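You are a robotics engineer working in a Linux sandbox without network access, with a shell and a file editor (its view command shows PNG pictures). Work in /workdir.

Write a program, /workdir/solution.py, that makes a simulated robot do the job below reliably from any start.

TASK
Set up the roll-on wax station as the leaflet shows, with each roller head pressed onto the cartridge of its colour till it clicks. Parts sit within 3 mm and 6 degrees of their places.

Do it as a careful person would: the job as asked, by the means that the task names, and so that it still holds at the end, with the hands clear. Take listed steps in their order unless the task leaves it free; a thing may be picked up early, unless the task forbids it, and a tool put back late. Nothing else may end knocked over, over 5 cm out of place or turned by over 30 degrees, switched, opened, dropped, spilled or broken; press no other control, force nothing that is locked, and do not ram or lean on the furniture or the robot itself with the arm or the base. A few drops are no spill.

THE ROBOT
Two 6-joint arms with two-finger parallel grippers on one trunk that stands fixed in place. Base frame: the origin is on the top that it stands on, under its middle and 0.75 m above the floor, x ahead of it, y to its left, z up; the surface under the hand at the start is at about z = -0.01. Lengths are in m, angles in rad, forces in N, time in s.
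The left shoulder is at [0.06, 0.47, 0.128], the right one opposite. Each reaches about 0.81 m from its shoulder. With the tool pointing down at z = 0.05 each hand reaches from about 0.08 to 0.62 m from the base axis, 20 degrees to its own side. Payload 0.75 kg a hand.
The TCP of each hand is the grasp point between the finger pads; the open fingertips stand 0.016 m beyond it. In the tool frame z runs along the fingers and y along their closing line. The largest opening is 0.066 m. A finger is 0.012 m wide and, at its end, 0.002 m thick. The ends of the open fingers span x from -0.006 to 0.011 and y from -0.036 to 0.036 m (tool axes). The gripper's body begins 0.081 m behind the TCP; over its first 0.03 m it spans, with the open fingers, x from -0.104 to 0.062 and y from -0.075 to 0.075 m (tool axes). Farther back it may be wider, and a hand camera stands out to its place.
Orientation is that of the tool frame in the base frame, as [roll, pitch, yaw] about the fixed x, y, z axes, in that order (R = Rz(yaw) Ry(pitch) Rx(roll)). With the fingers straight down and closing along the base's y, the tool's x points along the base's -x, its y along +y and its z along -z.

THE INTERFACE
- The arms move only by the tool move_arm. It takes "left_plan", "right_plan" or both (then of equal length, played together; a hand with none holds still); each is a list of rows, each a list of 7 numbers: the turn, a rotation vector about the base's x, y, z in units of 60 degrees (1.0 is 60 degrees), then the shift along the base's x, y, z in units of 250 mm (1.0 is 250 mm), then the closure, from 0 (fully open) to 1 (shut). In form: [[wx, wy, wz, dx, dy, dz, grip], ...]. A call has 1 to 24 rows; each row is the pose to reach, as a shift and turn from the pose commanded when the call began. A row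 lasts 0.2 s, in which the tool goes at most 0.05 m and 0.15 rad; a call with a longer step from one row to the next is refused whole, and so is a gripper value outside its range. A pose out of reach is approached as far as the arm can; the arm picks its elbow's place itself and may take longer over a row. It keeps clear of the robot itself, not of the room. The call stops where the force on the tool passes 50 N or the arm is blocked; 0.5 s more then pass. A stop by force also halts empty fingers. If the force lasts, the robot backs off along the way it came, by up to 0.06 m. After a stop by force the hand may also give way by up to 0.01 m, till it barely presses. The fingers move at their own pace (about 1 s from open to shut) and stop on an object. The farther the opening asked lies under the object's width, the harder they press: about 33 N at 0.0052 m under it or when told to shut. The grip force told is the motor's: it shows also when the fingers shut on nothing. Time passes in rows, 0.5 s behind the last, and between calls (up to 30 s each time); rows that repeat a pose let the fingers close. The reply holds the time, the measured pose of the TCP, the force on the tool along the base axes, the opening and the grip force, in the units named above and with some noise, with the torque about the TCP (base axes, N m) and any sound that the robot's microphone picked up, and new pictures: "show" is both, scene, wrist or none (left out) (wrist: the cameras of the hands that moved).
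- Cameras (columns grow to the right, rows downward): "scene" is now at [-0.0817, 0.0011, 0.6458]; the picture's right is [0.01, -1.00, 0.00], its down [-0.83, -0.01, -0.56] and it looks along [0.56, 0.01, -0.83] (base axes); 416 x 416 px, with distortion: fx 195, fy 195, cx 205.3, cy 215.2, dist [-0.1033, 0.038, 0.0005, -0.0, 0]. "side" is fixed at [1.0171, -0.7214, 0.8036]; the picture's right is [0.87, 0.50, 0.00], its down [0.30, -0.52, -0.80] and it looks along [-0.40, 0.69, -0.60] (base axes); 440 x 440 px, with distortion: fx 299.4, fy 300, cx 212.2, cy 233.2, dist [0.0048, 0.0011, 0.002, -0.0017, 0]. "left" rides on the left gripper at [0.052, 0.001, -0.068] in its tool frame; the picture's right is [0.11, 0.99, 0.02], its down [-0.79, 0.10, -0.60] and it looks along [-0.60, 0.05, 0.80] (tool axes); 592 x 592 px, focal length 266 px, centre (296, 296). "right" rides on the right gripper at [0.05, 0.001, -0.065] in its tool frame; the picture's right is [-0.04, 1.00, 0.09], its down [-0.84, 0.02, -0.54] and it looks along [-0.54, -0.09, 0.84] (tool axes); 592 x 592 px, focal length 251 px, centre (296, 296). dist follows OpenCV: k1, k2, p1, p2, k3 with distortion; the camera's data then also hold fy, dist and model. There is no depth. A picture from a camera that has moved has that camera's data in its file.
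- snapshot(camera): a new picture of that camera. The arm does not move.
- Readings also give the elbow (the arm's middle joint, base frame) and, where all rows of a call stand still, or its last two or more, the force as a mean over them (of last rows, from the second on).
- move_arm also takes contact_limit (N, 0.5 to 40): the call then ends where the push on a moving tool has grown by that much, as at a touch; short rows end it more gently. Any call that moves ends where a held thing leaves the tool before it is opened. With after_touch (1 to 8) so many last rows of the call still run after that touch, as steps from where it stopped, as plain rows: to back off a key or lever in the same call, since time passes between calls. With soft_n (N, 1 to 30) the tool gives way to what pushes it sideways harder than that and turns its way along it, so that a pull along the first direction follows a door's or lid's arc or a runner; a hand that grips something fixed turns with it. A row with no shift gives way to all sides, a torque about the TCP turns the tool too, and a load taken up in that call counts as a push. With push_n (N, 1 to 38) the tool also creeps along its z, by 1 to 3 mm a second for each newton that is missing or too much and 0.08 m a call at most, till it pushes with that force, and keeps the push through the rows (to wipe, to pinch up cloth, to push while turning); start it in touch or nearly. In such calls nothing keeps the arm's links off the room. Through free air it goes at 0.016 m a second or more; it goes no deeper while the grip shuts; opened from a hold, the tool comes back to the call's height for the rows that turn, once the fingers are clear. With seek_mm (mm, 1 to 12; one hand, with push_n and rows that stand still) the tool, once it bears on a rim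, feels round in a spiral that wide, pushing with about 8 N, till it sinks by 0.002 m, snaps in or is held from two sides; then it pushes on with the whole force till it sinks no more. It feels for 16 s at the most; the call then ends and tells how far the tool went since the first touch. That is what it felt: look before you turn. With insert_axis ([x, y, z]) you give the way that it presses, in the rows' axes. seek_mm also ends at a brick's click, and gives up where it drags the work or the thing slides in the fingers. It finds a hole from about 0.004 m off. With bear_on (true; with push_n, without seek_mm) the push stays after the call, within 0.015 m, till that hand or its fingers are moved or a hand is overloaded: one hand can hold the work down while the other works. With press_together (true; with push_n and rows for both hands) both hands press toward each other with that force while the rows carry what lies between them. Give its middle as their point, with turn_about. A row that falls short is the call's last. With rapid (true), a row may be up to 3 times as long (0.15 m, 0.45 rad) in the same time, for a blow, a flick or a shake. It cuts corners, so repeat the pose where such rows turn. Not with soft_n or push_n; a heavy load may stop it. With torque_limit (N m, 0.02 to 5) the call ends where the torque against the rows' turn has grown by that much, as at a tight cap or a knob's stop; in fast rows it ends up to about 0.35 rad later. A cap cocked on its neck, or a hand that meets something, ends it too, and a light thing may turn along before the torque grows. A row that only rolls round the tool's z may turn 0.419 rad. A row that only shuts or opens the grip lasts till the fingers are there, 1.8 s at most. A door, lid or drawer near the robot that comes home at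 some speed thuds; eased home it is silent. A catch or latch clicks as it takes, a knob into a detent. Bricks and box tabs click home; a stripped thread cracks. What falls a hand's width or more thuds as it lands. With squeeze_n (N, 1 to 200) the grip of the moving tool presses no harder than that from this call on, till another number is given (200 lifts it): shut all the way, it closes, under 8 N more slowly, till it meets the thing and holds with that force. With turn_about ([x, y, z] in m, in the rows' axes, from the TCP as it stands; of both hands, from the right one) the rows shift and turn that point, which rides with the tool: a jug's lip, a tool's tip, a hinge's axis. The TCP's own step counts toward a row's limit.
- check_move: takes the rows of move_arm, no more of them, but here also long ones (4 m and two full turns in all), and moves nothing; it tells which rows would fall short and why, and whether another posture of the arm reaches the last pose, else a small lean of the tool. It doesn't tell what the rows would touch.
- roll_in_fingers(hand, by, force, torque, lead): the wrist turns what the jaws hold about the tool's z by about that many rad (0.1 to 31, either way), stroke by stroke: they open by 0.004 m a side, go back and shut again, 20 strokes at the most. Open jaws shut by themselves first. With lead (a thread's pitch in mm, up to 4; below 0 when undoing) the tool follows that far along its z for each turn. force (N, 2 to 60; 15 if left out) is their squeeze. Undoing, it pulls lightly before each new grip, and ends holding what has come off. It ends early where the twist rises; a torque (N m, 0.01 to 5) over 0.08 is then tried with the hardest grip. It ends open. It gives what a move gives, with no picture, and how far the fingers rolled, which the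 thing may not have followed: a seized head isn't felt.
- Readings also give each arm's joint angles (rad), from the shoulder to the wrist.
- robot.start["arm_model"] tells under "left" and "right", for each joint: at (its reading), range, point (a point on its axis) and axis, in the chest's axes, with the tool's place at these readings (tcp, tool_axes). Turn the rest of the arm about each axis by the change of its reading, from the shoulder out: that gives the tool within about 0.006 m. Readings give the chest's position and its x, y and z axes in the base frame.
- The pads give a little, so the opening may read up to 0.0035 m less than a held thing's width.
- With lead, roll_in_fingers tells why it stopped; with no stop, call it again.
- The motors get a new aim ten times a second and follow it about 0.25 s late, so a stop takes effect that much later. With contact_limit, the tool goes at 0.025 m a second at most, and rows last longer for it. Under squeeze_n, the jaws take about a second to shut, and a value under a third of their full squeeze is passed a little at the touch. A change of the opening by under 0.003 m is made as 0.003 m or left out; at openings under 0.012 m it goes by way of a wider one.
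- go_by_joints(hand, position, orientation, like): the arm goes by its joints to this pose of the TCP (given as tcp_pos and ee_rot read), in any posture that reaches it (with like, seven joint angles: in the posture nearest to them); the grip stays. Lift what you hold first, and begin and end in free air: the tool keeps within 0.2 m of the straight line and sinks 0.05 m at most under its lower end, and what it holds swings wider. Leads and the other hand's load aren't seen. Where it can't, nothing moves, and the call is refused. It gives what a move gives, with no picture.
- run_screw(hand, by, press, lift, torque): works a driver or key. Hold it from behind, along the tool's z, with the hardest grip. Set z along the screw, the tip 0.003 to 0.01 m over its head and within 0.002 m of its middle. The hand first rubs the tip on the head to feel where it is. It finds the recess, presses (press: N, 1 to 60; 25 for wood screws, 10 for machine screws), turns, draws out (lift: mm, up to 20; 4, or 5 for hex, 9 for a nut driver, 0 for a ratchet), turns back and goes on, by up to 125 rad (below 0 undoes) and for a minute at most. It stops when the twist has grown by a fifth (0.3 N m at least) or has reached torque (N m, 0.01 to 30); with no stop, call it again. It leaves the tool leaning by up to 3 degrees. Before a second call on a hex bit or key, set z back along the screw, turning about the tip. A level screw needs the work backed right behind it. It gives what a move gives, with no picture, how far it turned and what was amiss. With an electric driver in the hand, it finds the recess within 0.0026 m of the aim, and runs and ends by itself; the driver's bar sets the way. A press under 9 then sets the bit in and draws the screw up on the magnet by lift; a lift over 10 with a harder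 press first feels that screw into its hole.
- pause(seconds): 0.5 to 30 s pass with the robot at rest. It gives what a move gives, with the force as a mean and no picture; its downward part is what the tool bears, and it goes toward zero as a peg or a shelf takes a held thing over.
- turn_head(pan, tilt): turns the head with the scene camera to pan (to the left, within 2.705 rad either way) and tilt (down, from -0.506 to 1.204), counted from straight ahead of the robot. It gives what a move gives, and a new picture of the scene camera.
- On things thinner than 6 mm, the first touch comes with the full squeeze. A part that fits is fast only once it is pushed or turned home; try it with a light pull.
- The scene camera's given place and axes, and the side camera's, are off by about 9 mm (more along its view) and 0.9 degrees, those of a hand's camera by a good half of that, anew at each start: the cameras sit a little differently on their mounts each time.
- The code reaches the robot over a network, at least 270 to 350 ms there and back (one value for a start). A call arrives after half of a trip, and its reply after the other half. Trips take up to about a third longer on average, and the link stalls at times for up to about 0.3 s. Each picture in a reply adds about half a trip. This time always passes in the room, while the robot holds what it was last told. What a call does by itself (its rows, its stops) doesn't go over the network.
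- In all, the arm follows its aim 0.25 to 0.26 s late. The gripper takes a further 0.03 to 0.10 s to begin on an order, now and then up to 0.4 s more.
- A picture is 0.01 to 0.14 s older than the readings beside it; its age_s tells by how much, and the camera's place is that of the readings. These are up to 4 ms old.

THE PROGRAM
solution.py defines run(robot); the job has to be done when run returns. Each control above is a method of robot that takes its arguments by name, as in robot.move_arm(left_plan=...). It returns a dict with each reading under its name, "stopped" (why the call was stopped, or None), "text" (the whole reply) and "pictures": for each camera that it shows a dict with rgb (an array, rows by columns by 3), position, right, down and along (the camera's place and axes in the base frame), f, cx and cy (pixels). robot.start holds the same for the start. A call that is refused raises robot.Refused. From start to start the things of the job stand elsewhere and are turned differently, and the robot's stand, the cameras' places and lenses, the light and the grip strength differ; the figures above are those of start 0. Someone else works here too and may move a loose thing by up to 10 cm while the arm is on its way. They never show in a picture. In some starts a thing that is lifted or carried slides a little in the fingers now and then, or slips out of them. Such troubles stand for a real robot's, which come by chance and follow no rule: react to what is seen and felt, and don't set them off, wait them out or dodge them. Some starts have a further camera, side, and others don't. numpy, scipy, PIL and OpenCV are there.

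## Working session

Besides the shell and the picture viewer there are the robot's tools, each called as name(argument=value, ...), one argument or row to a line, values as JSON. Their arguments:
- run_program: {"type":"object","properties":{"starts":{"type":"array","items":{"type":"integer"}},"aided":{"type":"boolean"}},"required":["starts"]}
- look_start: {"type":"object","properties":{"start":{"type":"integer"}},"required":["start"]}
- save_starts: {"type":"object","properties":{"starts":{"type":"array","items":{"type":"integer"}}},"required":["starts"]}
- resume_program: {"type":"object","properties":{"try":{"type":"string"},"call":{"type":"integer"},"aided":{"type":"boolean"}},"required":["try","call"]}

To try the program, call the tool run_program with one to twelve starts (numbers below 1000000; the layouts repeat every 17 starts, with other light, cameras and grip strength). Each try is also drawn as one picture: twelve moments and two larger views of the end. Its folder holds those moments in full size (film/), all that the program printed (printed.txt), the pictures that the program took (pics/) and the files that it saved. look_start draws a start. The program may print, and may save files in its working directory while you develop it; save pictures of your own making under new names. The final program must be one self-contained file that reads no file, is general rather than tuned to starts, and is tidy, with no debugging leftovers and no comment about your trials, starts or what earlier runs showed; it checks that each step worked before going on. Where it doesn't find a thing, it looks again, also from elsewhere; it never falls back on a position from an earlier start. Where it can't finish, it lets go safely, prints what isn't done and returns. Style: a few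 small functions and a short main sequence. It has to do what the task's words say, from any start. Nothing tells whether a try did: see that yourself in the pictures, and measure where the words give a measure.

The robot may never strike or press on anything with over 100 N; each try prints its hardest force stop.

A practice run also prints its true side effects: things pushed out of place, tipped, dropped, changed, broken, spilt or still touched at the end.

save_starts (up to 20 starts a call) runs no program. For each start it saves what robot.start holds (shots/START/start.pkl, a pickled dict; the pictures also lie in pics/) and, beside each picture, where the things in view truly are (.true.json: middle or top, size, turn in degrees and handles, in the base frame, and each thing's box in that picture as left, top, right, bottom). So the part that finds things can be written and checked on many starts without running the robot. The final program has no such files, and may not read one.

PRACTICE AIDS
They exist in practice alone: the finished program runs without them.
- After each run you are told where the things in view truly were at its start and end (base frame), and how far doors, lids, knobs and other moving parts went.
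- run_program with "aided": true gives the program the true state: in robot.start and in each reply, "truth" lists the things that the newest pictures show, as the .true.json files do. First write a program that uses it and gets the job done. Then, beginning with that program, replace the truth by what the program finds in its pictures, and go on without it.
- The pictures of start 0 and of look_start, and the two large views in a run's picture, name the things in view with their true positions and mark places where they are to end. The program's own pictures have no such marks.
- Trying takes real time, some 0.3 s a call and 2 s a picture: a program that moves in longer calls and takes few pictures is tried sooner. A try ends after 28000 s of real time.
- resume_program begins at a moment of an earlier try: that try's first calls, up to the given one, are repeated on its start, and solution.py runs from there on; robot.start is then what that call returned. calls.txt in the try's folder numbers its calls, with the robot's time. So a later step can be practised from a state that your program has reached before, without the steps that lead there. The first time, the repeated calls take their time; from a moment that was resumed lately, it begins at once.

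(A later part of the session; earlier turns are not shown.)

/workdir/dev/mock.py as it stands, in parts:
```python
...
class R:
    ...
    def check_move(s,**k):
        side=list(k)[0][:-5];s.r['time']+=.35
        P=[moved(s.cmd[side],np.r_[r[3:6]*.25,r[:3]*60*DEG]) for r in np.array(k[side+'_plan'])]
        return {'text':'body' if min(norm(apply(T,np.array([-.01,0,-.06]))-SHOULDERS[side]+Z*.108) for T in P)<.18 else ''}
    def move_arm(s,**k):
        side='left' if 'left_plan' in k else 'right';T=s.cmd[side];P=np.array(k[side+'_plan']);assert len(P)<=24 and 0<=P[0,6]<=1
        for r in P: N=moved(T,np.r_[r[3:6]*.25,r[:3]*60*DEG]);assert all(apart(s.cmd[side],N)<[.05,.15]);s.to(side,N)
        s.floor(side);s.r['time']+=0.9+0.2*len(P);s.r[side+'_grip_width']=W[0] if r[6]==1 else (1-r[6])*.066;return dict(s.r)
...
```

```bash
cd /workdir && cat > solution.py <<'E'
import numpy as np
def run(robot):
    def g(w,n,rows=1,dz=0): return robot.move_arm(right_plan=[[0]*5+[dz*(i+1),1-w/66] for i in range(rows)],squeeze_n=n)
    W=lambda r:round(r['right_grip_width']*1e3,1)
    s=1
    for w,n in ((0,1),(0,3),(0,7),(0,12),(16,1),(16,3),(16,200)):
        t=g(50,200,3)['time'];s=-s;r=g(w,n,1,.02*s);o=[(round(r['time']-t,1),W(r))]
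        for k in range(4): r=robot.check_move(right_plan=[[0]*6+[1-w/66]]);o.append((round(r['time']-t,1),W(r)))
        print(w,n,o)
    for n in (3,200):
        o=[]
        for w in np.arange(15,18.1,.3): g(w+8,n);t=g(w+4,n)['time'];r=g(w,n);o.append(f"{w:.1f}:{W(r)-w:.1f}/{r['right_grasp_force']}")
        print(n,*o,round(r['time']-t,1))
    g(24,200);o=[]
    for w in np.arange(23,14,-1): o.append((int(w),W(g(w,3))))
    print(o);o=[]
    for a,b in ((24,23),(24,22),(24,20),(24,19),(24,17),(24,16.5),(24,16)):
        g(30,200);x=W(g(a,200));o.append((b,x,W(robot.move_arm(right_plan=[[0]*6+[1-w/66] for w in np.linspace(a,b,20)],squeeze_n=3))))
    print(o)
E
grep -n " 2[0-3]\.\| 1[89]\." runs/026_start36/calls.txt
```

```text
9:9 19.1 s move_arm
10:10 22.3 s move_arm
```

resume_program(
  try="026_start36",
  call=2,
)

```text
start 36: the program crashed; ended at 8 s after 3 calls; force stops 0; side effects: none; picture: runs/027_start36/film.png
truly, at the start (base frame, m): wax strip carton middle [0.259, 0.255, 0.05], turned 94.0 degrees; roll-on warmer middle [0.319, 0.373, 0.042], turned -162.0 degrees; honey wax cartridge middle [0.396, -0.481, 0.047], turned -168.0 degrees; roller cover middle [0.288, 0.159, 0.03], turned 94.0 degrees; roll-on warmer middle [0.417, 0.381, 0.042], turned -33.0 degrees; rose wax cartridge middle [0.437, -0.18, 0.055], turned -29.0 degrees; roller cover middle [0.224, 0.155, 0.03], turned -86.0 degrees; roll-on warmer middle [0.439, 0.102, 0.05], turned -91.0 degrees; aloe wax cartridge middle [0.523, -0.366, 0.047], turned 110.0 degrees; roller cover middle [0.136, 0.0, 0.022], turned -19.0 degrees; wide roller head middle [0.313, -0.325, 0.019], turned 86.0 degrees; medium roller head middle [0.237, -0.495, 0.007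], turned 158.0 degrees; narrow roller head middle [0.299, -0.239, 0.019], turned 87.0 degrees; wax warmer dock middle [0.335, -0.06, 0.022], turned -86.0 degrees; wax kit board middle [0.335, -0.06, 0.006], turned -86.0 degrees; wax station leaflet middle [0.605, -0.09, 0.129], turned -88.0 degrees
truly, at the end (base frame, m): wax strip carton middle [0.259, 0.255, 0.05], turned 94.0 degrees; roll-on warmer middle [0.319, 0.373, 0.042], turned -162.0 degrees; honey wax cartridge middle [0.396, -0.481, 0.047], turned -168.0 degrees; roller cover middle [0.288, 0.159, 0.03], turned 94.0 degrees; roll-on warmer middle [0.417, 0.381, 0.042], turned -33.0 degrees; rose wax cartridge middle [0.437, -0.18, 0.055], turned -29.0 degrees; roller cover middle [0.224, 0.155, 0.03], turned -86.0 degrees; roll-on warmer middle [0.439, 0.102, 0.05], turned -91.0 degrees; aloe wax cartridge middle [0.523, -0.366, 0.047], turned 110.0 degrees; roller cover middle [0.136, 0.0, 0.022], turned -19.0 degrees; wide roller head middle [0.313, -0.325, 0.019], turned 86.0 degrees; medium roller head middle [0.237, -0.495, 0.007], turned 158.0 degrees; narrow roller head middle [0.299, -0.239, 0.019], turned 87.0 degrees
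Traceback (most recent call last):
  File "solution.py", line 8, in run
    for k in range(4): r=robot.check_move(right_plan=[[0]*6+[1-w/66]]);o.append((round(r['time']-t,1),W(r)))
                                                                                       ~^^^^^^^^
KeyError: 'time'
```

```bash
cd /workdir && ls && wc -l src/*.py && cat solution.py | head -80 && cat dev/devsol.py && cat dev/build.py
```

```text
dev
mont.py
pics
runs
shots
solution.py
src
src_018
src_020
start0
v
  136 src/a_geometry.py
   78 src/b_shapes.py
  209 src/c_arm.py
  138 src/d_vision.py
   86 src/e_survey.py
  287 src/f_scene.py
  243 src/g_plan.py
  355 src/h_skills.py
  109 src/i_main.py
 1641 total
import numpy as np
def run(robot):
    def g(w,n,rows=1,dz=0): return robot.move_arm(right_plan=[[0]*5+[dz*(i+1),1-w/66] for i in range(rows)],squeeze_n=n)
    W=lambda r:round(r['right_grip_width']*1e3,1)
    s=1
    for w,n in ((0,1),(0,3),(0,7),(0,12),(16,1),(16,3),(16,200)):
        t=g(50,200,3)['time'];s=-s;r=g(w,n,1,.02*s);o=[(round(r['time']-t,1),W(r))]
        for k in range(4): r=robot.check_move(right_plan=[[0]*6+[1-w/66]]);o.append((round(r['time']-t,1),W(r)))
        print(w,n,o)
    for n in (3,200):
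        o=[]
        for w in np.arange(15,18.1,.3): g(w+8,n);t=g(w+4,n)['time'];r=g(w,n);o.append(f"{w:.1f}:{W(r)-w:.1f}/{r['right_grasp_force']}")
        print(n,*o,round(r['time']-t,1))
    g(24,200);o=[]
    for w in np.arange(23,14,-1): o.append((int(w),W(g(w,3))))
    print(o);o=[]
    for a,b in ((24,23),(24,22),(24,20),(24,19),(24,17),(24,16.5),(24,16)):
        g(30,200);x=W(g(a,200));o.append((b,x,W(robot.move_arm(right_plan=[[0]*6+[1-w/66] for w in np.linspace(a,b,20)],squeeze_n=3))))
    print(o)
import sys,traceback; sys.path.insert(0,'/workdir/dev')
import lib
def run(robot):
    try: lib.run(robot)
    except Exception: lib.LIMIT[:]=99,1e9;lib.LOG('CRASH',traceback.format_exc(-3));print('dev abort')
import glob
s=''.join(l for f in sorted(glob.glob('/workdir/src/*.py')) for l in open(f) if not l.rstrip().endswith('#DEV'))
compile(s,'s','exec');open('/workdir/solution.py','w').write(s);print(len(s.split('\n')),'lines, longest',max(map(len,s.split('\n'))))
```

```bash
cd /workdir && cat src/h_skills.py src/i_main.py
```

```text
# ---------------------------------------------------------------- keeping track of the things

STEADY = (0.7, 0.7, 0.4, 0.15, 0.15, 0.7)        # mm and degrees by which a thing at rest may seem to move


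def travel(scene, arm, goal):
    """Move an arm through free air, once the other one is out of the way."""
    for other in scene.arms:
        if other is not arm:
            park(scene, other)
    arm.bias, arm.droop = np.zeros(6), 0
    arm.follow(plan_way(scene, arm, goal))


def park(scene, arm):
    if abs(arm.goal - station(arm, PARK)).max() > 0.05:
        arm.follow(plan_way(scene, arm, station(arm, PARK)))


def look(scene, arm, point, count=1, views=(), distance=0.11):
    views = list(views)
    for _ in range(count):
        travel(scene, arm, plan_look(scene, arm, point, views, distance))
        views.append(View(arm))
    return views


def nearest_arm(scene, point):
    return min(scene.arms, key=lambda arm: norm(point - SHOULDERS[arm.side]))


def best_fit(scene, part, views, trials, about):
    """The best fit from (pose, doubt) trials, with its share of outline found; the first is favoured."""
    solids, fits = scene.opaque(part), []
    for pose, doubt in trials:
        reaches = (6, 4, 3, 2, 1, 1) if fits else (3, 2, 1, 1)
        pose, found, count = fit(part.shape, pose, views, solids, reaches, doubt, about)
        fits.append((pose, (found.sum() + 2) / (count.sum() + 4) - 0.06 * bool(fits)))
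    pose, share = best_first(fits)[0]
    LOG("  fit", part.name, difference(np.eye(4), inv(about) @ pose @ inv(trials[0][0]) @ about) / U, f"{fits[0][1]:.2f} {share:.2f}", count, pic=(views[-1], part, pose))  #DEV
    return pose, share


def confirm(scene, part, views):
    """Measure a standing or lying thing anew; tell whether it is still about where it was."""
    trials = [(part.pose, STEADY), (part.pose, (5, 5, 0.4, 0.15, 0.15, 5))]
    pose, share = best_fit(scene, part, views, trials, shift(part.pose[:3, 3]))
    if share > 0.9 * ENOUGH:
        part.pose = pose
    return part.pose is pose


def move_along(scene, holder, before):
    """What is fitted goes along with what holds it."""
    for part in scene.parts:
        if part.rests_on(holder):
            part.pose = holder.pose @ inv(before) @ part.pose


def track(scene, holder, views):
    """Measure the station anew, from the dock up to this holder. Fitted parts have hardly any play."""
    if holder.holder:
        track(scene, holder.holder, views)
    before = holder.pose
    if not holder.holder and not confirm(scene, holder, views):
        scene.stale = True
        raise Trouble("the dock is not where it was seen")
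    if holder.holder:
        holder.pose, found, count = fit(holder.shape, holder.home(), views, scene.opaque(holder), (2, 1, 1), STEADY)
        LOG("  track", holder.name, difference(np.eye(4), inv(holder.home()) @ holder.pose) / U, found, count, pic=(views[-1], holder, holder.pose))  #DEV
        if found.sum() < 0.35 * count.sum() - 8:
            for part in [holder] + [part for part in scene.parts if part.rests_on(holder)]:
                part.lose(part.pose)
            raise Trouble(f"the {holder.name} is no longer in its place")
    move_along(scene, holder, before)


def review(scene, view):
    """Give up the places of loose parts that a close picture should show and does not."""
    for part in scene.standing(scene.dock):
        if not part.fitted and norm(part.pose[:3, 3] - view.eye) < 0.3:
            _, found, count = fit(part.shape, part.pose, [view], scene.opaque(part), (2, 1, 1), (1,) * 6)
            if count[0] > 40 and found[0] < 0.5 * ENOUGH * count[0]:
                LOG("REVIEW lost", part.name, found / count, count, pic=(view, part, part.pose))  #DEV
                part.lose(part.pose)


def search_table(scene):
    """Photograph the whole table again, and find the dock and all loose parts anew."""
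    views, before = [], scene.dock.pose
    LOG("SEARCH TABLE")  #DEV
    for arm, numbers in itertools.product(scene.arms, SURVEY):
        with contextlib.suppress(Trouble):
            travel(scene, arm, station(arm, varied(numbers)))
            views.append(View(arm))
    scene.dock.pose, scene.stale = find_dock(views).pose, False
    move_along(scene, scene.dock, before)
    for part in scene.standing(scene.dock):
        if not part.fitted and not confirm(scene, part, views):
            part.lose(part.pose)
    KEEP("table", scene, views)  #DEV
    scene.search(views)
    scene.search(views, scene.dock.pose[:3, 3])


def in_place(scene, arm, part):
    """Look for a part in and on its seat in the station, and tell whether it is all the way home."""
    views = look(scene, arm, apply(part.home(), Z * part.shape.size[2] / 2), 3)
    track(scene, part.holder, views)
    KEEP("place", scene, views, part)  #DEV
    home, foot = part.home(), shift(-part.shape.middle)
    perches = [shift(Z * height) for height in np.arange(0, part.depth() + 0.004, 0.005)]
    perches += [shift(Z * part.depth()) @ turn(axis * lean * DEG) @ shift(-Z * sunk)
                for axis in (X, Y) for lean in (-33, -21, -10, 10, 21, 33) for sunk in (0, 0.01)]
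    trials = [(home, (1.5, 1.5, 2, 0.4, 0.4, 2))] + [(home @ foot @ T @ inv(foot), (4, 4, 5, 6, 6, 5)) for T in perches]
    pose, share = best_fit(scene, part, views, trials, home @ shift(Z * part.shape.size[2] / 2))
    LOG("IN PLACE", part.name, difference(np.eye(4), inv(home) @ pose) / U, round(share, 2))  #DEV
    shining_through = 0.13 if part.kind == "cover" else 0
    if share < 0.9 * ENOUGH + shining_through:
        part.lose(shift(Z * part.depth()) @ home)
        return False
    part.pose = pose
    return all(apart(home, pose) < [2.7 * MM, 5 * DEG])


def search_nearby(scene):
    """Look for each part that has just gone missing round the place where it was last seen."""
    for part in sorted(scene.parts, key=lambda part: list(FITTINGS).index(part.kind)):
        seen = part.last_seen
        if part.pose is None and seen is not None:
            arm = nearest_arm(scene, seen[:3, 3])
            holders = [scene.dock] + [other for other in scene.parts if other.fitted]
            if part.holder in holders and part.off_home(seen)[0] < 0.02:
                part.fitted = in_place(scene, arm, part)
            if part.pose is None:
                views = look(scene, arm, np.r_[seen[:2, 3], 0.04], 8, distance=0.17)
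                KEEP("near", scene, views)  #DEV
                scene.search(views, seen[:3, 3])
                LOG("SEARCH NEAR", part.name, seen[:3, 3], part.pose is not None and (part.pose[:3, 3], part.pose[2, :3], round(part.share * 100)))  #DEV
        part.last_seen = None


# ---------------------------------------------------------------- handling the parts

def measure_in_hand(scene, arm):
    """Measure how the part sits in the fingers, where it may have slid."""
    part, view = arm.held, View(arm)
    if part.kind == "carton":
        part.allow_for_dent(arm.read("grip_width") + 0.2 * MM)
    expected, pinch = view.tool @ arm.in_hand, view.tool @ shift(PINCH)
    for angles in ((0, -9, 9), range(-45, 46, 9)):
        slides = [pinch @ shift([x, 0, z]) @ turn(Y * angle * DEG) @ inv(pinch) @ expected
                  for x, z, angle in itertools.product((0, -0.007, 0.007), (0, 0.008, -0.008), angles)]
        trials = [(expected, (0.7, 0.5, 0.7, 0.5, 1, 0.4))] + [(T, (6, 0.7, 6, 0.7, 8, 0.7)) for T in slides]
        pose, share = best_fit(scene, part, [view], trials, pinch)
        if share > ENOUGH:
            break
    if share < 0.6 * ENOUGH:
        raise Trouble("it cannot be made out in the fingers")
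    arm.in_hand = inv(view.tool) @ pose
    return view


def squared_up(in_hand):
    """How a part sits in the tool frame once the pads have centred it and lie flat on its faces."""
    facing = max(np.hstack([in_hand[:3, :3], -in_hand[:3, :3]]).T, key=Y.dot)
    in_hand = swung(facing, Y, PINCH) @ in_hand
    return shift(-Y * in_hand[1, 3]) @ in_hand


def grasp(scene, part, arm, grip, views):
    """Close in on a part, making sure on the way that it is still there, and shut the fingers on it."""
    arm.opening = grip.opening
    travel(scene, arm, arm.joints(part.pose @ grip.tool @ shift(-Z * BACK_OFF)))
    nearest = apply(inv(grip.tool), part.shape.corners)[:, 2].min()
    arm.line(part.pose @ grip.tool @ shift(Z * max(nearest - 0.02, -BACK_OFF)))
    view = View(arm)
    if not (confirm(scene, part, [view]) and confirm(scene, part, views + [view])):
        part.lose(part.pose)
        raise Trouble("it is no longer where it was seen")
    tool = part.pose @ grip.tool
    arm.line(tool @ shift(Z * max(nearest - 0.02, -BACK_OFF)))
    arm.settle(0.5 * MM + (arm.opening - grip.width) / 12, tries=8)
    arm.line(tool, 0.2)
    arm.settle(1 * MM)
    LOG("at grip", difference(tool, arm.tool()) / U)  #DEV
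    arm.grip(0, squeeze_n=part.fitting.squeeze)
    arm.width = float(arm.read("grip_width"))
    LOG("gripped", arm.width, round(grip.width, 4), arm.read("grasp_force"), difference(tool, arm.tool()) / U)  #DEV
    if not -4.5 * MM < arm.width - grip.width < 3 * MM or apart(tool, arm.tool())[0] > 7 * MM:
        part.lose(part.pose)
        raise Trouble(f"the fingers missed it and shut to {arm.width / MM:.0f} mm")
    arm.in_hand = squared_up(inv(arm.tool()) @ part.pose)
    arm.held, part.pose, part.pressed = part, None, False


def let_go(arm, pose):
    """Open the fingers a little and draw them back, leaving the part at this pose."""
    arm.held.pose, arm.held = pose, None
    arm.grip(arm.width + SLACK * 0.8)
    arm.line(arm.tool() @ shift(-Z * BACK_OFF), 0.3)
    arm.opening = FULLY_OPEN


def height_over(scene, arm, pose):
    """How high the part is over a pose. The carton is held so lightly that it has to be looked at."""
    if arm.held and arm.held.kind == "carton":
        measure_in_hand(scene, arm)
    return (inv(pose) @ arm.load())[2, 3]


def put_down(scene, arm, spot, come_what_may=False):
    part = arm.held
    travel(scene, arm, arm.joints(shift(Z * LIFT) @ spot @ inv(arm.in_hand)))
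    for height in (0.012, -0.002):
        if not come_what_may:
            measure_in_hand(scene, arm)
        arm.carry(shift(Z * height) @ spot, 0.15)
    LOG("put down", difference(spot, arm.load()) / U, arm.read("wrist_force"))  #DEV
    arm.relax()
    if apart(spot, arm.load())[0] > 8 * MM and not come_what_may:
        raise Trouble("something is in the way where it was to be put down")
    let_go(arm, rocked(part, spot))


def tap(scene, arm, mouth):
    """Lower the part lightly onto the mouth of its seat; tell how far it sank in.
    A head that meets its cartridge early shows by how much the arm hangs lower than it reads."""
    arm.carry(mouth @ shift(Z * 3 * MM), 0.2)
    arm.settle(0.6 * MM, apply(arm.in_hand, -arm.held.shape.middle))
    arm.carry(mouth @ shift(-Z * 6 * MM), 0.06)
    if arm.held.kind == "head":
        arm.droop = min(arm.droop + max(height_over(scene, arm, mouth), 0), 4 * MM)
    return -height_over(scene, arm, mouth)


def seat(arm, part):
    """The place of the part in the hand, that way round in which it is held."""
    home = part.home()
    return home @ turn(Z * np.pi * (home[:3, 0] @ arm.load()[:3, 0] < 0))


def push_home(scene, arm, part):
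    """Slide a part straight down its seat, pressing harder wherever it sticks, unless it tips or slips.
    Tell whether it came home: a head with a click, anything else by standing firm at the right height."""
    home = shift((arm.load() - seat(arm, part))[:3, 3] * [1, 1, 0]) @ seat(arm, part)
    force, step, trim, stalls, done, arm.clicked = 3, 5 * MM, np.zeros(3), 0, False, False
    height = (inv(home) @ arm.load())[2, 3]
    for _ in range(50):
        arm.carry(shift(trim) @ home @ shift(Z * max(height - step, min(height, 0))), 0.1, -Z * force, rows=3)
        LOG("push", round(force), FOOT(arm, part, home), arm.read("wrist_force"), trim[:2] / MM)  #DEV
        progress = height - height_over(scene, arm, home)
        drift = (arm.tool() - home @ inv(arm.in_hand))[:3, 3] * [1, 1, 0]
        trim -= 0.7 * unit(drift) * max(norm(drift) - 0.8 * MM, 0)
        stalls = stalls + 1 if progress < 0.5 * MM else 0
        done = arm.clicked if part.kind == "head" else stalls > 1 and height < min(stalls - 1, 4) * MM
        stuck = force >= part.fitting.push and stalls > 1 or norm(arm.read("wrist_force")) > 42
        tipping = norm(trim) > 7 * MM + 0.25 * (part.depth() - height)
        height -= progress
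        if done or stuck or tipping or height < -6 * MM:
            break
        if progress < step / 2:
            force = min(force + (4 if norm(drift) < 2 * MM else 1.5), part.fitting.push)
        force = max(force - max(progress - step, 0) * 0.3 / MM, 3)
        step = np.clip(2 * progress, 3 * MM, 0.008 if part.kind == "cover" else 0.02)
    arm.relax()
    return done


def insert(scene, arm, target):
    """Tap the part on its seat, in a slowly widening pattern, and push it in where it sinks deepest.
    Tell whether it was felt to come home."""
    part, depths, promising, pushes = arm.held, [], 3.5 * MM, 0
    travel(scene, arm, arm.joints(shift(Z * part.fitting.hover * MM) @ target @ inv(arm.in_hand)))
    for count in range(18):
        track(scene, part.holder, [measure_in_hand(scene, arm)])
        aside = 0.6 * MM * max(count - 3, 0) ** 0.5 * turn(Z * 2.4 * count)[:3, 0]
        mouth = seat(arm, part) @ shift(aside + Z * part.depth())
        arm.clicked = False
        depths.append(tap(scene, arm, mouth))
        LOG("TAP", part.kind, count, aside[:2] / MM, FOOT(arm, part, mouth @ shift(-aside)), arm.read("wrist_force"), "droop", round(arm.droop / MM, 1), arm.read("grip_width"), arm.read("grasp_force"))  #DEV
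        if arm.clicked and part.kind == "head":
            return True
        if depths[-1] > promising:
            if push_home(scene, arm, part):
                return True
            pushes += 1
            measure_in_hand(scene, arm)
            _, height, lean = part.off_home(arm.load())
            if lean > 5 * DEG:
                raise Trouble("it tipped in the fingers when it was pushed")
            if height < max(part.depth() - 0.01, pushes * 2.5 * MM):
                return False
            promising = depths[-1] + 4 * MM
        promising = max(promising - 2.5 * MM, max(depths[-4:]) - 0.7 * MM)
        arm.carry(mouth @ shift(Z * 8 * MM))
    raise Trouble("it does not go into its seat")


def press(scene, part):
    """Press a part that stands proud in its seat home with the fingertips."""
    arm, tool, opening = plan_press(scene, part)
    LOG("===== PRESS", part.name, arm.side, "direct", 0)  #DEV
    part.pressed = True
    travel(scene, arm, arm.joints(shift(Z * LIFT) @ part.pose @ tool))
    confirm(scene, part, [View(arm)])
    arm.grip(opening, squeeze_n=200)
    arm.in_hand = inv(tool)
    arm.carry(shift(Z * 0.012) @ part.pose)
    arm.settle(0.6 * MM)
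    arm.carry(part.pose, 0.06)
    push_home(scene, arm, part)
    arm.line(shift(Z * LIFT) @ arm.tool(), 0.3)
    arm.opening = FULLY_OPEN
    part.fitted = in_place(scene, arm, part)
    if not part.fitted:
        raise Trouble("it is not seen to sit in its place after it was pressed")


def advance(scene, part, move, direct):
    """Take a part once: to its place if the move is direct, else to a handier spot on the table."""
    ANNOUNCE(part, move, direct)  #DEV
    arm = move.arm
    views = look(scene, arm, part.pose[:3, 3])
    review(scene, views[0])
    if any(other.last_seen is not None for other in scene.parts):
        return
    grasp(scene, part, arm, move.grip, views)
    arm.carry(shift(Z * LIFT) @ arm.load())
    measure_in_hand(scene, arm)
    if not direct:
        return put_down(scene, arm, plan_put_down(scene, arm) if move.target is None else move.target)
    felt_home = insert(scene, arm, move.target)
    arm.relax()
    let_go(arm, arm.load())
    part.fitted = in_place(scene, arm, part) and (felt_home or part.kind not in PRESSED_AT)
    if not part.fitted:
        raise Trouble("it has not come home in its place")


def recover(scene, arm, last_resort):
    """After trouble: get the hand clear and empty, with what it still holds put down in a free spot."""
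    part = arm.held
    arm.relax()
    if part and arm.read("grip_width") < arm.width / 2:
        part.lose(arm.load())
        part = arm.held = None
    if not part and arm.opening == 0:
        arm.grip(arm.read("grip_width") + SLACK)
    arm.line(plan_retreat(scene, arm), 0.3)
    if part:
        put_down(scene, arm, plan_put_down(scene, arm), last_resort)
    arm.opening = FULLY_OPEN


# ---------------------------------------------------------------- the job

def get_bearings(arms):
    """Calibrate the arms and find the things; return the scene and the colour of each bay."""
    for attempt in range(3):
        try:
            views = survey(arms, [varied(numbers) for numbers in SURVEY] if attempt else SURVEY)
            matches = match_features(views)
            calibrate(arms, views, matches)
            dump((arms, views, matches, None), "survey.pkl")  #DEV
            scene = Scene(arms, views, matches)
            scene.search(views)
            scene.volume = None; dump(scene, "scene.pkl"); LOG("found", [round(getattr(p, "share", 0) * 100) for p in scene.parts])  #DEV
            return scene, dict(zip(BAYS, bay_colours(scene.dock, views)))
        except FAILURES as trouble:
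            print(f"Looking over the table: {trouble}.")
            LOG("TROUBLE survey", TRACE(trouble))  #DEV
    raise Trouble("the station could not be made out")


def clear_hands(scene):
    for arm in scene.arms:
        for attempt in range(4):
            try:
                recover(scene, arm, attempt > 1)
                break
            except FAILURES as trouble:
                print(f"Freeing the {arm.side} hand: {trouble}.")
                LOG("TROUBLE recover", TRACE(trouble))  #DEV


def far_bay_first(scene, kind):
    """The bays, from the end that is away from the parts, so that no hand reaches over fitted ones."""
    side = sum(apply(inv(scene.dock.pose), part.pose[:3, 3])[0] for part in scene.standing() if part.kind == kind)
    return sorted(BAYS, key=lambda bay: bay[0] * side)


def leaflet_steps(scene, colours):
    """The leaflet's steps in their order, as (name of the part, place on the dock)."""
    return [("carton", SLOT)] + [
        (f"{colours[bay]} {kind}" if kind in ("cartridge", "head") else kind, bay)
        for kind in list(FITTINGS)[1:] for bay in far_bay_first(scene, kind)]


def fitted(scene, name, place):
    return next((part for part in scene.parts if part.fitted and part.place == place and name in part.name), None)


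def choose(scene, name, place):
    """The handiest loose part for a step."""
    alike = [part for part in scene.standing() if part.name == name and not part.fitted]
    if not alike:
        scene.stale = True
        raise Trouble("it is not in sight")
    for part in alike:
        part.holder, part.place = fitted(scene, part.fitting.holder, place) or scene.dock, place
    if len(alike) == 1:
        return alike[0]
    begun = [part for part in alike if part.off_home(part.pose)[0] < 0.02]
    return min(begun or alike, key=lambda part: min(direct_move(scene, part).cost, 15) + len(part.setbacks))


def assemble(scene, steps):
    """Work on the first step that is not done, again and again, till none is left."""
    troubles = 0
    for _ in range(6 * len(steps)):
        name, move = "table", None
        try:
            STATE(scene, steps)  #DEV
            if scene.stale:
                search_table(scene)
            search_nearby(scene)
            left = [step for step in steps if not fitted(scene, *step)]
            if not left:
                return
            name, place = left[0]
            part = choose(scene, name, place)
            if part.needs_press():
                press(scene, part)
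            else:
                move, direct = plan_move(scene, part)
                advance(scene, part, move, direct)
        except FAILURES as trouble:
            print(f"The {name}: {trouble}.")
            LOG("TROUBLE", name, TRACE(trouble))  #DEV
            if move:
                part.setbacks.append(move)
            clear_hands(scene)
            troubles += 1 if move else 3
            if troubles > 20 or any(arm.held for arm in scene.arms):
                break
    raise Trouble(f"the work on the {name} kept failing")


def run(robot):
    arms, scene = [Arm(robot, side) for side in SHOULDERS], None
    CLOCK[0] = arms  #DEV
    try:
        scene, colours = get_bearings(arms)
        assemble(scene, leaflet_steps(scene, colours))
        print("The wax station is set up.")
    except Trouble as trouble:
        left = ", ".join(part.name for part in scene.parts if not part.fitted) if scene else "all parts"
        print(f"Not finished: {trouble}. Not fitted: {left}.")
    for arm in arms if scene else ():
        with contextlib.suppress(Trouble):
            park(scene, arm)
```

```bash
cd /workdir && cat src/a_geometry.py src/b_shapes.py src/c_arm.py
```

```text
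"""Set up the roll-on wax station: carton, warmers, cartridges, roller heads, covers.

The hands first photograph the table from many sides. These pictures calibrate both arms and
show where each part lies. Every part is then picked, turned upright or passed to the other
hand by way of the table if need be, measured in the fingers, fitted and checked by eye.
Lengths are in metres unless marked as mm; poses are 4 x 4 matrices in the base frame.
"""
import contextlib
import functools
import itertools
from collections import namedtuple

import cv2
import numpy as np
from scipy.interpolate import BPoly
from scipy.ndimage import uniform_filter
from scipy.spatial.transform import Rotation

MM, DEG = 0.001, np.pi / 180
X, Y, Z = np.eye(3)
inv, norm = np.linalg.inv, np.linalg.norm
random = np.random.default_rng(0)


class Trouble(Exception):
    """A step did not work out; the text says what was seen or felt."""


FAILURES = (Trouble, ValueError, cv2.error)        # the last two: pictures that show too little to work with


# ---------------------------------------------------------------- geometry

def unit(v):
    return v / (norm(v, axis=-1, keepdims=True) + 1e-12)


def dot(a, b):
    return np.einsum("...i,...i", a, b)


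def shift(v):
    T = np.eye(4)
    T[:3, 3] = v
    return T


def turn(v):
    T = np.eye(4)
    T[:3, :3] = cv2.Rodrigues(np.asarray(v, float))[0]
    return T


def frame(origin, z, x):
    """The pose at origin with this z axis and its x axis as near to x as can be."""
    T = shift(origin)
    y = unit(np.cross(z, x))
    T[:3, :3] = np.c_[np.cross(y, unit(z)), y, unit(z)]
    return T


def swung(a, b, pivot):
    """The shortest turn about a point that brings direction a into direction b."""
    return shift(pivot) @ turn(unit(np.cross(a, b)) * np.arccos(min(a @ b, 1))) @ shift(-pivot)


def apply(T, points):
    return points @ T[:3, :3].T + T[:3, 3]


def difference(A, B):
    """Shift and turn that lead from pose A to pose B, along the base axes."""
    return np.r_[B[:3, 3] - A[:3, 3], Rotation.from_matrix(B[:3, :3] @ A[:3, :3].T).as_rotvec()]


def moved(T, step):
    return shift(T[:3, 3] + step[:3]) @ turn(step[3:6]) @ shift(-T[:3, 3]) @ T


def apart(A, B):
    """Distance and angle between two poses."""
    return norm(difference(A, B).reshape(2, 3), axis=1)


def spread(a, b, gap):
    count = max(1, round(norm(b - a) / gap))
    return a + (b - a) * (np.arange(count)[:, None] + 0.5) / count


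SIGNS = np.array(list(itertools.product((-1, 1), repeat=3)))


def block(foot, z0, z1, top=None, at=(0, 0)):
    """Corners of an upright block, given in mm by its foot's and its top's size."""
    size = np.where(SIGNS[:, 2:] > 0, top or foot, foot)
    return np.c_[SIGNS[:, :2] * size / 2 + at, np.where(SIGNS[:, 2] > 0, z1, z0)] * MM


def fill(corners, gap):
    """Points throughout a block, about this far apart."""
    grid = corners.reshape(2, 2, 2, 3)
    for axis in range(3):
        a, b = np.moveaxis(grid, axis, 0)
        grid = np.linspace(a, b, 2 + int(norm(b - a, axis=-1).mean() / gap), axis=axis)
    return grid.reshape(-1, 3)


def faces(corners):
    """The six planes of a block (-x, +x, -y, +y, -z, +z) as rows of outward normal and offset."""
    planes = []
    for axis, sign in itertools.product(range(3), (-1, 1)):
        a, b, c, d = corners[SIGNS[:, axis] == sign]
        normal = unit(np.cross(d - a, c - b))
        normal *= np.sign(normal @ (a - corners.mean(0)))
        planes.append(np.r_[normal, -normal @ (a + b + c + d) / 4])
    return np.array(planes)


def clearance(points, solids, most=0.05):
    """How far at least each point is from the nearest of the solids (sets of planes), up to `most`."""
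    rows, solids = np.ones((4, points.size // 3), np.float32), np.asarray(solids, np.float32)
    rows[:3] = points.reshape(-1, 3).T
    near = np.minimum(solids * rows.min(1, initial=9), solids * rows.max(1, initial=-9)).sum(2).max(1) < most
    return (solids[near] @ rows).max(1).min(0, initial=most).reshape(points.shape[:-1])


def hidden(points, eyes, solids):
    """Which points lie behind one of the solids (sets of planes), seen from their eyes."""
    out = np.zeros(len(points), bool)
    for planes in solids:
        a, b = (planes[:, :3] @ p.T + planes[:, 3:] for p in (points, eyes))
        t = a / (a - b + 1e-12)
        out |= np.where(a > b, t, 0).max(0) < np.where(a > b, 1, t).min(0)
    return out


# ---------------------------------------------------------------- what the parts look like

class Shape:
    """Edge points and solids of a part about its middle: x is its width, y its depth, z up."""

    def __init__(self, model, scale):
        blocks, marks = MODELS[model]
        self.contrast = 2 if model == "cover" else 6        # grey levels at which an edge counts half
        corners = np.vstack([c for c, _ in blocks]) * scale
        self.size = np.ptp(corners, axis=0)
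        self.middle = middle = corners.min(0) + self.size / 2
        self.corners = corners - middle
        self.blocks = [c * scale - middle for c, _ in blocks]
        self.solids, rows, gap = [], [], norm(self.size) ** 0.5 / 50
        for c, (_, radius) in zip(self.blocks, blocks):
            rows += self.block_edges(faces(c), radius * MM * np.max(scale), gap)
            self.solids.append(faces(c) + [0, 0, 0, (0.3 + 0.4 * radius) * MM])
        for c in marks:
            rows += self.mark_edges(c * scale - middle, gap)
        self.points, self.along, self.face_a, self.face_b, self.radius = np.split(
            np.array(rows), [3, 6, 9, 12], axis=1)

    @staticmethod
    def block_edges(planes, radius, gap):
        ids = (SIGNS > 0) + [0, 2, 4]
        core = [np.linalg.solve(planes[i, :3], -planes[i, 3] - radius) for i in ids]
        return [np.r_[p, unit(core[j] - core[i]), planes[shared, :3].ravel(), radius]
                for i, j in itertools.combinations(range(8), 2)
                if len(shared := np.intersect1d(ids[i], ids[j])) == 2
                for p in spread(core[i], core[j], gap)]

    @staticmethod
    def mark_edges(corners, gap):
        normal = (np.ptp(corners, axis=0) < 1e-9) * np.sign(corners[0])
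        return [np.r_[p, unit(b - a), normal, normal, 0]
                for a, b in itertools.combinations(np.unique(corners, axis=0), 2)
                if np.count_nonzero(b - a) == 1 for p in spread(a, b, gap)]


def rim(size, z, at=(0, 0)):
    return block(size, z, z, at=at)


def panels(width, z0, z1, depth):
    return [block((width, 0), z0, z1, at=(0, side * depth / 2)) for side in (-1, 1)]


def roller_head(width):
    ears = [(block((2.2, 11.5), 26, 31.3, at=(side * (width / 2 - 1.1), 0)), 0.5) for side in (-1, 1)]
    return [(block((52, 24), 0, 14), 0.4), (block((52, 24), 14, 26, (1.08 * width - 4.8, 11.5)), 0), *ears], []


# The kit's drawing in mm; its true scale is measured on the dock. Each model lists its solid blocks
# with their edge radius, then its flat marks: rims, windows, labels.
BAYS, SLOT = [(-86, -16), (0, -16), (86, -16)], (0, 36)
MODELS = {
    "dock": ([(block((274, 112), 2.3, 40), 6.8)],
             [rim((66.6, 38.6), 40, bay) for bay in BAYS] + [rim((76.5, 18.5), 40, SLOT)]),
    "carton": ([(block((76, 18), 0, 100), 0)], []),
    "warmer": ([(block((66, 38), 0, 100), 4)], [rim((52.6, 24.6), 100)] + panels(13.1, 38.6, 82.9, 38)),
    "cartridge": ([(block((52, 24), 0, 100), 3), (block((46, 18), 96, 110), 2.2)], panels(38.5, 9.4, 50.3, 24)),
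    "wide head": roller_head(46), "medium head": roller_head(29), "narrow head": roller_head(16),
    "cover": ([(block((58.4, 30.2), 1, 55.6), 0)], []),
}

# How each kind of part is fitted, in the leaflet's order. In mm: the height at which its foot rests
# in the holder, how far it slides to get there, how far above that it is clear of the station, and
# how far down on it the fingertips may reach. In N: the hardest squeeze and the hardest push.
Fitting = namedtuple("Fitting", "holder rest depth hover holds squeeze push")
FITTINGS = {
    "carton": Fitting("dock", 15.5, 24.5, 52, (74, 40), 3, 4),
    "warmer": Fitting("dock", 15.5, 24.5, 52, (82, 40), 200, 12),
    "cartridge": Fitting("warmer", 15.5, 84.5, 112, (87.5, 42), 200, 45),
    "head": Fitting("cartridge", 103, 7, 35, (3,), 200, 45),
    "cover": Fitting("warmer", 100, 32.5, 76, (34, 15), 18, 5),
}
# Parts that may need a firm press from above: where the fingertips bear on them, and how far apart.
PRESSED_AT = {"cartridge": (110, 0), "head": (20.5, 17)}


# ---------------------------------------------------------------- the arms

SHOULDERS = {"left": [0.06, 0.47, 0.128], "right": [0.06, -0.47, 0.128]}
LINKS = np.array([[0, 0, 0], [0, 0, 0], [0.05955, 0, 0.3], [0, 0, 0.3], [0, 0, 0], [0, 0, 0.19975]])
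AXES = [2, 1, 1, 2, 1, 2]
LOWEST, HIGHEST = np.array([[-2.0, -1.2, 0.5, -2.0, 0.35, -2.9], [2.0, 1.12, 2.8, 2.0, 2.08, 2.9]])
STIFFNESS = np.array([43, 265, 227, 78, 37, 10.4])      # N m / rad
FULLY_OPEN = 0.066
ELBOW_ROOM = 0.25                                       # from the shoulder's axis


def chain(q):
    """The frames of the six joints about the shoulder; the last is the tool's."""
    frames = [np.eye(4)]
    for angle, link, axis in zip(np.moveaxis(q, -1, 0), LINKS, AXES):
        T = np.zeros(angle.shape + (4, 4)) + shift(link)
        a, b = (axis + 1) % 3, (axis + 2) % 3
        T[..., a, a] = T[..., b, b] = np.cos(angle)
        T[..., b, a], T[..., a, b] = np.sin(angle), -np.sin(angle)
        frames.append(frames[-1] @ T)
    return np.array(frames[1:])


def solve_joints(T):
    """Joint angles for tool poses about the shoulder, elbow up; NaN where they are too far."""
    x, y, z = np.moveaxis(T[..., :3, 3] - T[..., :3, :3] @ LINKS[5], -1, 0)
    upper, fore, crank = norm(LINKS[2]), norm(LINKS[3]), np.arctan2(LINKS[2, 0], LINKS[2, 2])
    cos = (x * x + y * y + z * z - upper ** 2 - fore ** 2) / (2 * upper * fore)
    bend = np.arccos(np.where(abs(cos) < 1, cos, np.nan))
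    lean = np.arctan2(np.hypot(x, y), z) - np.arctan2(fore * np.sin(bend), upper + fore * cos)
    q = np.stack([np.arctan2(y, x), lean - crank, bend + crank] + [0 * x] * 3, -1)
    W = chain(q)[2][..., :3, :3].swapaxes(-1, -2) @ T[..., :3, :3]
    q[..., 3:] = np.stack([np.arctan2(W[..., 1, 2], W[..., 0, 2]), np.arccos(W[..., 2, 2].clip(-1, 1)),
                           np.arctan2(W[..., 2, 1], -W[..., 2, 0])], -1)
    return q


def in_range(q, extra=0.0):
    return ((q > LOWEST - extra) & (q < HIGHEST + extra)).all(-1)


def torques(frames, point, force):
    """What each joint bears of a force at a point."""
    return dot(np.cross(point - frames[:, :3, 3], force), frames[range(6), :3, AXES])


def lag(q, heading):
    """How far a command has to lead the soft joints: their sag, and their friction on this heading."""
    frames = chain(q)
    elbow, wrist, tool = (torques(frames, frames[i, :3, 3], Z) for i in (2, 3, 5))
    sag = np.array([0, elbow[1] + wrist[1] + tool[1], 2 * wrist[2], 3.1 * tool[3], 2 * tool[4], 0])
    return (sag + heading * [0.3, 0.08 + 0.52 * abs(sag[1]), 0.42, 0.1, 0.11, 0.25]) * DEG


class Arm:
    """One arm, moved by its true joint angles. `errors` holds what the calibration found:
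    six joint offsets, the camera's shift and turn on its bracket, the shoulder's shift and turn."""

    def __init__(self, robot, side):
        self.robot, self.side, self.reply = robot, side, robot.start
        self.errors, self.heading, self.bias = np.zeros(18), np.zeros(6), np.zeros(6)
        self.opening, self.held, self.in_hand, self.width = FULLY_OPEN, None, None, 0
        self.mounts, self.camera, self.droop = [], None, 0
        self.aim, self.goal, self.effort, self.clicked = self.reading(), self.angles(), np.zeros(6), False

    def ask(self, control, **arguments):
        try:
            return getattr(self.robot, control)(**arguments)
        except self.robot.Refused as refusal:
            raise Trouble(f"{control} was refused: {refusal}") from refusal

    def read(self, name):
        return np.array(self.reply[f"{self.side}_{name}"])

    def reading(self):
        return shift(self.read("tcp_pos")) @ turn(Rotation.from_euler("xyz", self.read("ee_rot")).as_rotvec())

    def angles(self):
        signs = [-1 if self.side == "left" else 1, 1] * 3
        return self.read("joint angles")[[0, 1, 3, 4, 5, 6]] * np.take(signs, [0, 1, 1, 0, 1, 0])

    def base(self):
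        return moved(shift(SHOULDERS[self.side] - Z * self.droop), self.errors[12:])

    def correction(self, q):
        """What turns a pose as read, at these joint readings, into the true one."""
        return self.base() @ chain(q + self.errors[:6])[5] @ inv(shift(SHOULDERS[self.side]) @ chain(q)[5])

    def tool(self):
        return self.correction(self.angles()) @ self.reading()

    def joints(self, T):
        return solve_joints(inv(self.base()) @ T)

    def pose(self, q):
        return self.base() @ chain(q)[5]

    def lead(self, q, extra):
        return shift(SHOULDERS[self.side]) @ chain(q - self.errors[:6] + lag(q, self.heading) + extra)[5]

    def command(self, q, effort):
        """The pose to ask for so that the joints come to rest at q."""
        self.heading = np.clip(self.heading + (q + effort - self.goal - self.effort) / (0.06 * DEG), -1, 1)
        self.goal, self.effort = q, effort
        return self.lead(q, self.bias + effort)

    def plan(self, aims):
        rows = [[*np.roll(difference(self.aim, aim), 3) / np.repeat([60 * DEG, 0.25], 3), 1 - self.opening / FULLY_OPEN]
                for aim in aims]
        return {self.side + "_plan": np.array(rows).tolist()}

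    def cramped(self, tools):
        """Whether the robot would keep the hand from these poses, as too close to its own body."""
        inward = (SHOULDERS[self.side] - tools[-1][:3, 3]) * [1, 1, 0]
        if norm(inward) > ELBOW_ROOM:
            return False
        aims = [shift(unit(inward) * 3 * MM) @ self.lead(self.joints(T), 0) for T in tools]
        text = self.ask("check_move", **self.plan(aims))["text"]
        return "body" in text or "no clear posture" in text

    def jump(self, q):
        """An absolute command, which also makes the commanded pose known again after a stop."""
        aim = self.command(q, np.zeros(6))
        self.reply = self.ask("go_by_joints", hand=self.side, position=aim[:3, 3].tolist(),
                              orientation=Rotation.from_matrix(aim[:3, :3]).as_euler("xyz").tolist())
        self.aim = aim

    def play(self, poses, **options):
        aims = []
        for last, pose in zip([self.aim] + poses, poses):
            count = 1 + int(max(apart(last, pose) / [0.048, 0.128]))
            aims += [moved(last, difference(last, pose) * (i + 1) / count) for i in range(count)]
        for first in range(0, len(aims), 24):
            self.reply = self.ask("move_arm", **self.plan(aims[first:first + 24]), **options)
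            self.aim = aims[first:first + 24][-1]
            self.clicked |= any(sound in self.reply["text"] for sound in ("click", "snap"))
            HEARD(self)  #DEV
            if self.reply["stopped"] or "out of reach" in self.reply["text"]:
                return self.fell_short(self.reply["stopped"])

    def fell_short(self, stopped):
        """Go on from where a move has ended; it counts as failed unless it was only just out of reach."""
        LOG("STOP", stopped, self.read("wrist_force"), self.read("grip_width"), self.tool()[:3, 3])  #DEV
        failed = stopped or any(apart(self.pose(self.goal), self.tool()) > [0.01, 0.1])
        self.aim = self.reading()
        self.take_stock()
        with contextlib.suppress(Trouble):
            self.jump(self.goal)
        if failed:
            raise Trouble(f"the {self.side} arm {stopped or 'could not reach its goal'}")

    def follow(self, path, speed=1.0, effort=np.zeros(6), rows=1):
        """Go along path(s), joint angles for s from 0 to 1, easing in and out, and build up an effort."""
        for count in itertools.count(rows):
            s = np.linspace(0, 1, count + 1)
            qs = path(s - np.sin(2 * np.pi * s) / 16)
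            if np.isnan(qs).any():
                raise Trouble(f"the way is out of the {self.side} arm's reach")
            steps = np.diff(self.pose(qs), axis=0)
            shifts, turns = norm(steps[:, :3, 3], axis=1), norm(steps[:, :3, :3], axis=(1, 2))
            if shifts.max() < 0.038 * speed and turns.max() < 0.17 * speed:
                break
        aims = [self.command(q, e) for q, e in zip(qs[1:], np.linspace(self.effort, effort, count + 1)[1:])]
        self.play(aims + aims[-1:])

    def swing(self, q, speed=1.0):
        start = self.goal
        self.follow(lambda s: start + np.outer(s, q - start), speed)

    def line(self, T, speed=0.5, force=0 * Z, point=0 * Z, rows=1):
        """Go straight to a pose, and end up bearing with a force on what touches the given point."""
        start, effort = self.pose(self.goal), torques(self.base() @ chain(self.joints(T)), point, force) / STIFFNESS
        step = difference(start, T)
        self.follow(lambda s: self.joints(np.array([moved(start, step * t) for t in s])), speed, effort, rows)

    def take_stock(self, learn=0.0):
        """Go on from where the joints really are; in free air, learn a share of what they missed."""
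        now = self.joints(self.tool())
        self.bias = np.clip(self.bias + learn * (self.goal - now), -0.5 * DEG, 0.5 * DEG)
        self.goal, self.heading = now, np.zeros(6)

    def relax(self):
        """Stop pressing, and stay where the joints are."""
        self.take_stock()
        self.effort = np.zeros(6)
        step = difference(self.aim, self.command(self.goal, self.effort))
        self.play([moved(self.aim, step * share) for share in (0.25, 0.5, 0.75, 1)])

    def settle(self, within, point=0 * Z, tries=3):
        """In free air, trim the command till a point that rides on the tool is level with its goal."""
        goal = self.goal
        for _ in range(tries):
            if norm((apply(self.tool(), point) - apply(self.pose(goal), point)) * [1, 1, 0.3]) < within:
                return
            self.take_stock(0.25)
            self.swing(goal)

    def carry(self, T, speed=0.3, force=0 * Z, rows=1):
        """Like line, for the pose of the part in the hand."""
        self.line(T @ inv(self.in_hand), speed, force, T[:3, 3], rows)

    def load(self):
        return self.tool() @ self.in_hand

    def grip(self, opening, **options):
        self.opening = min(opening, FULLY_OPEN)
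        self.play([self.aim] * 3, **options)
```

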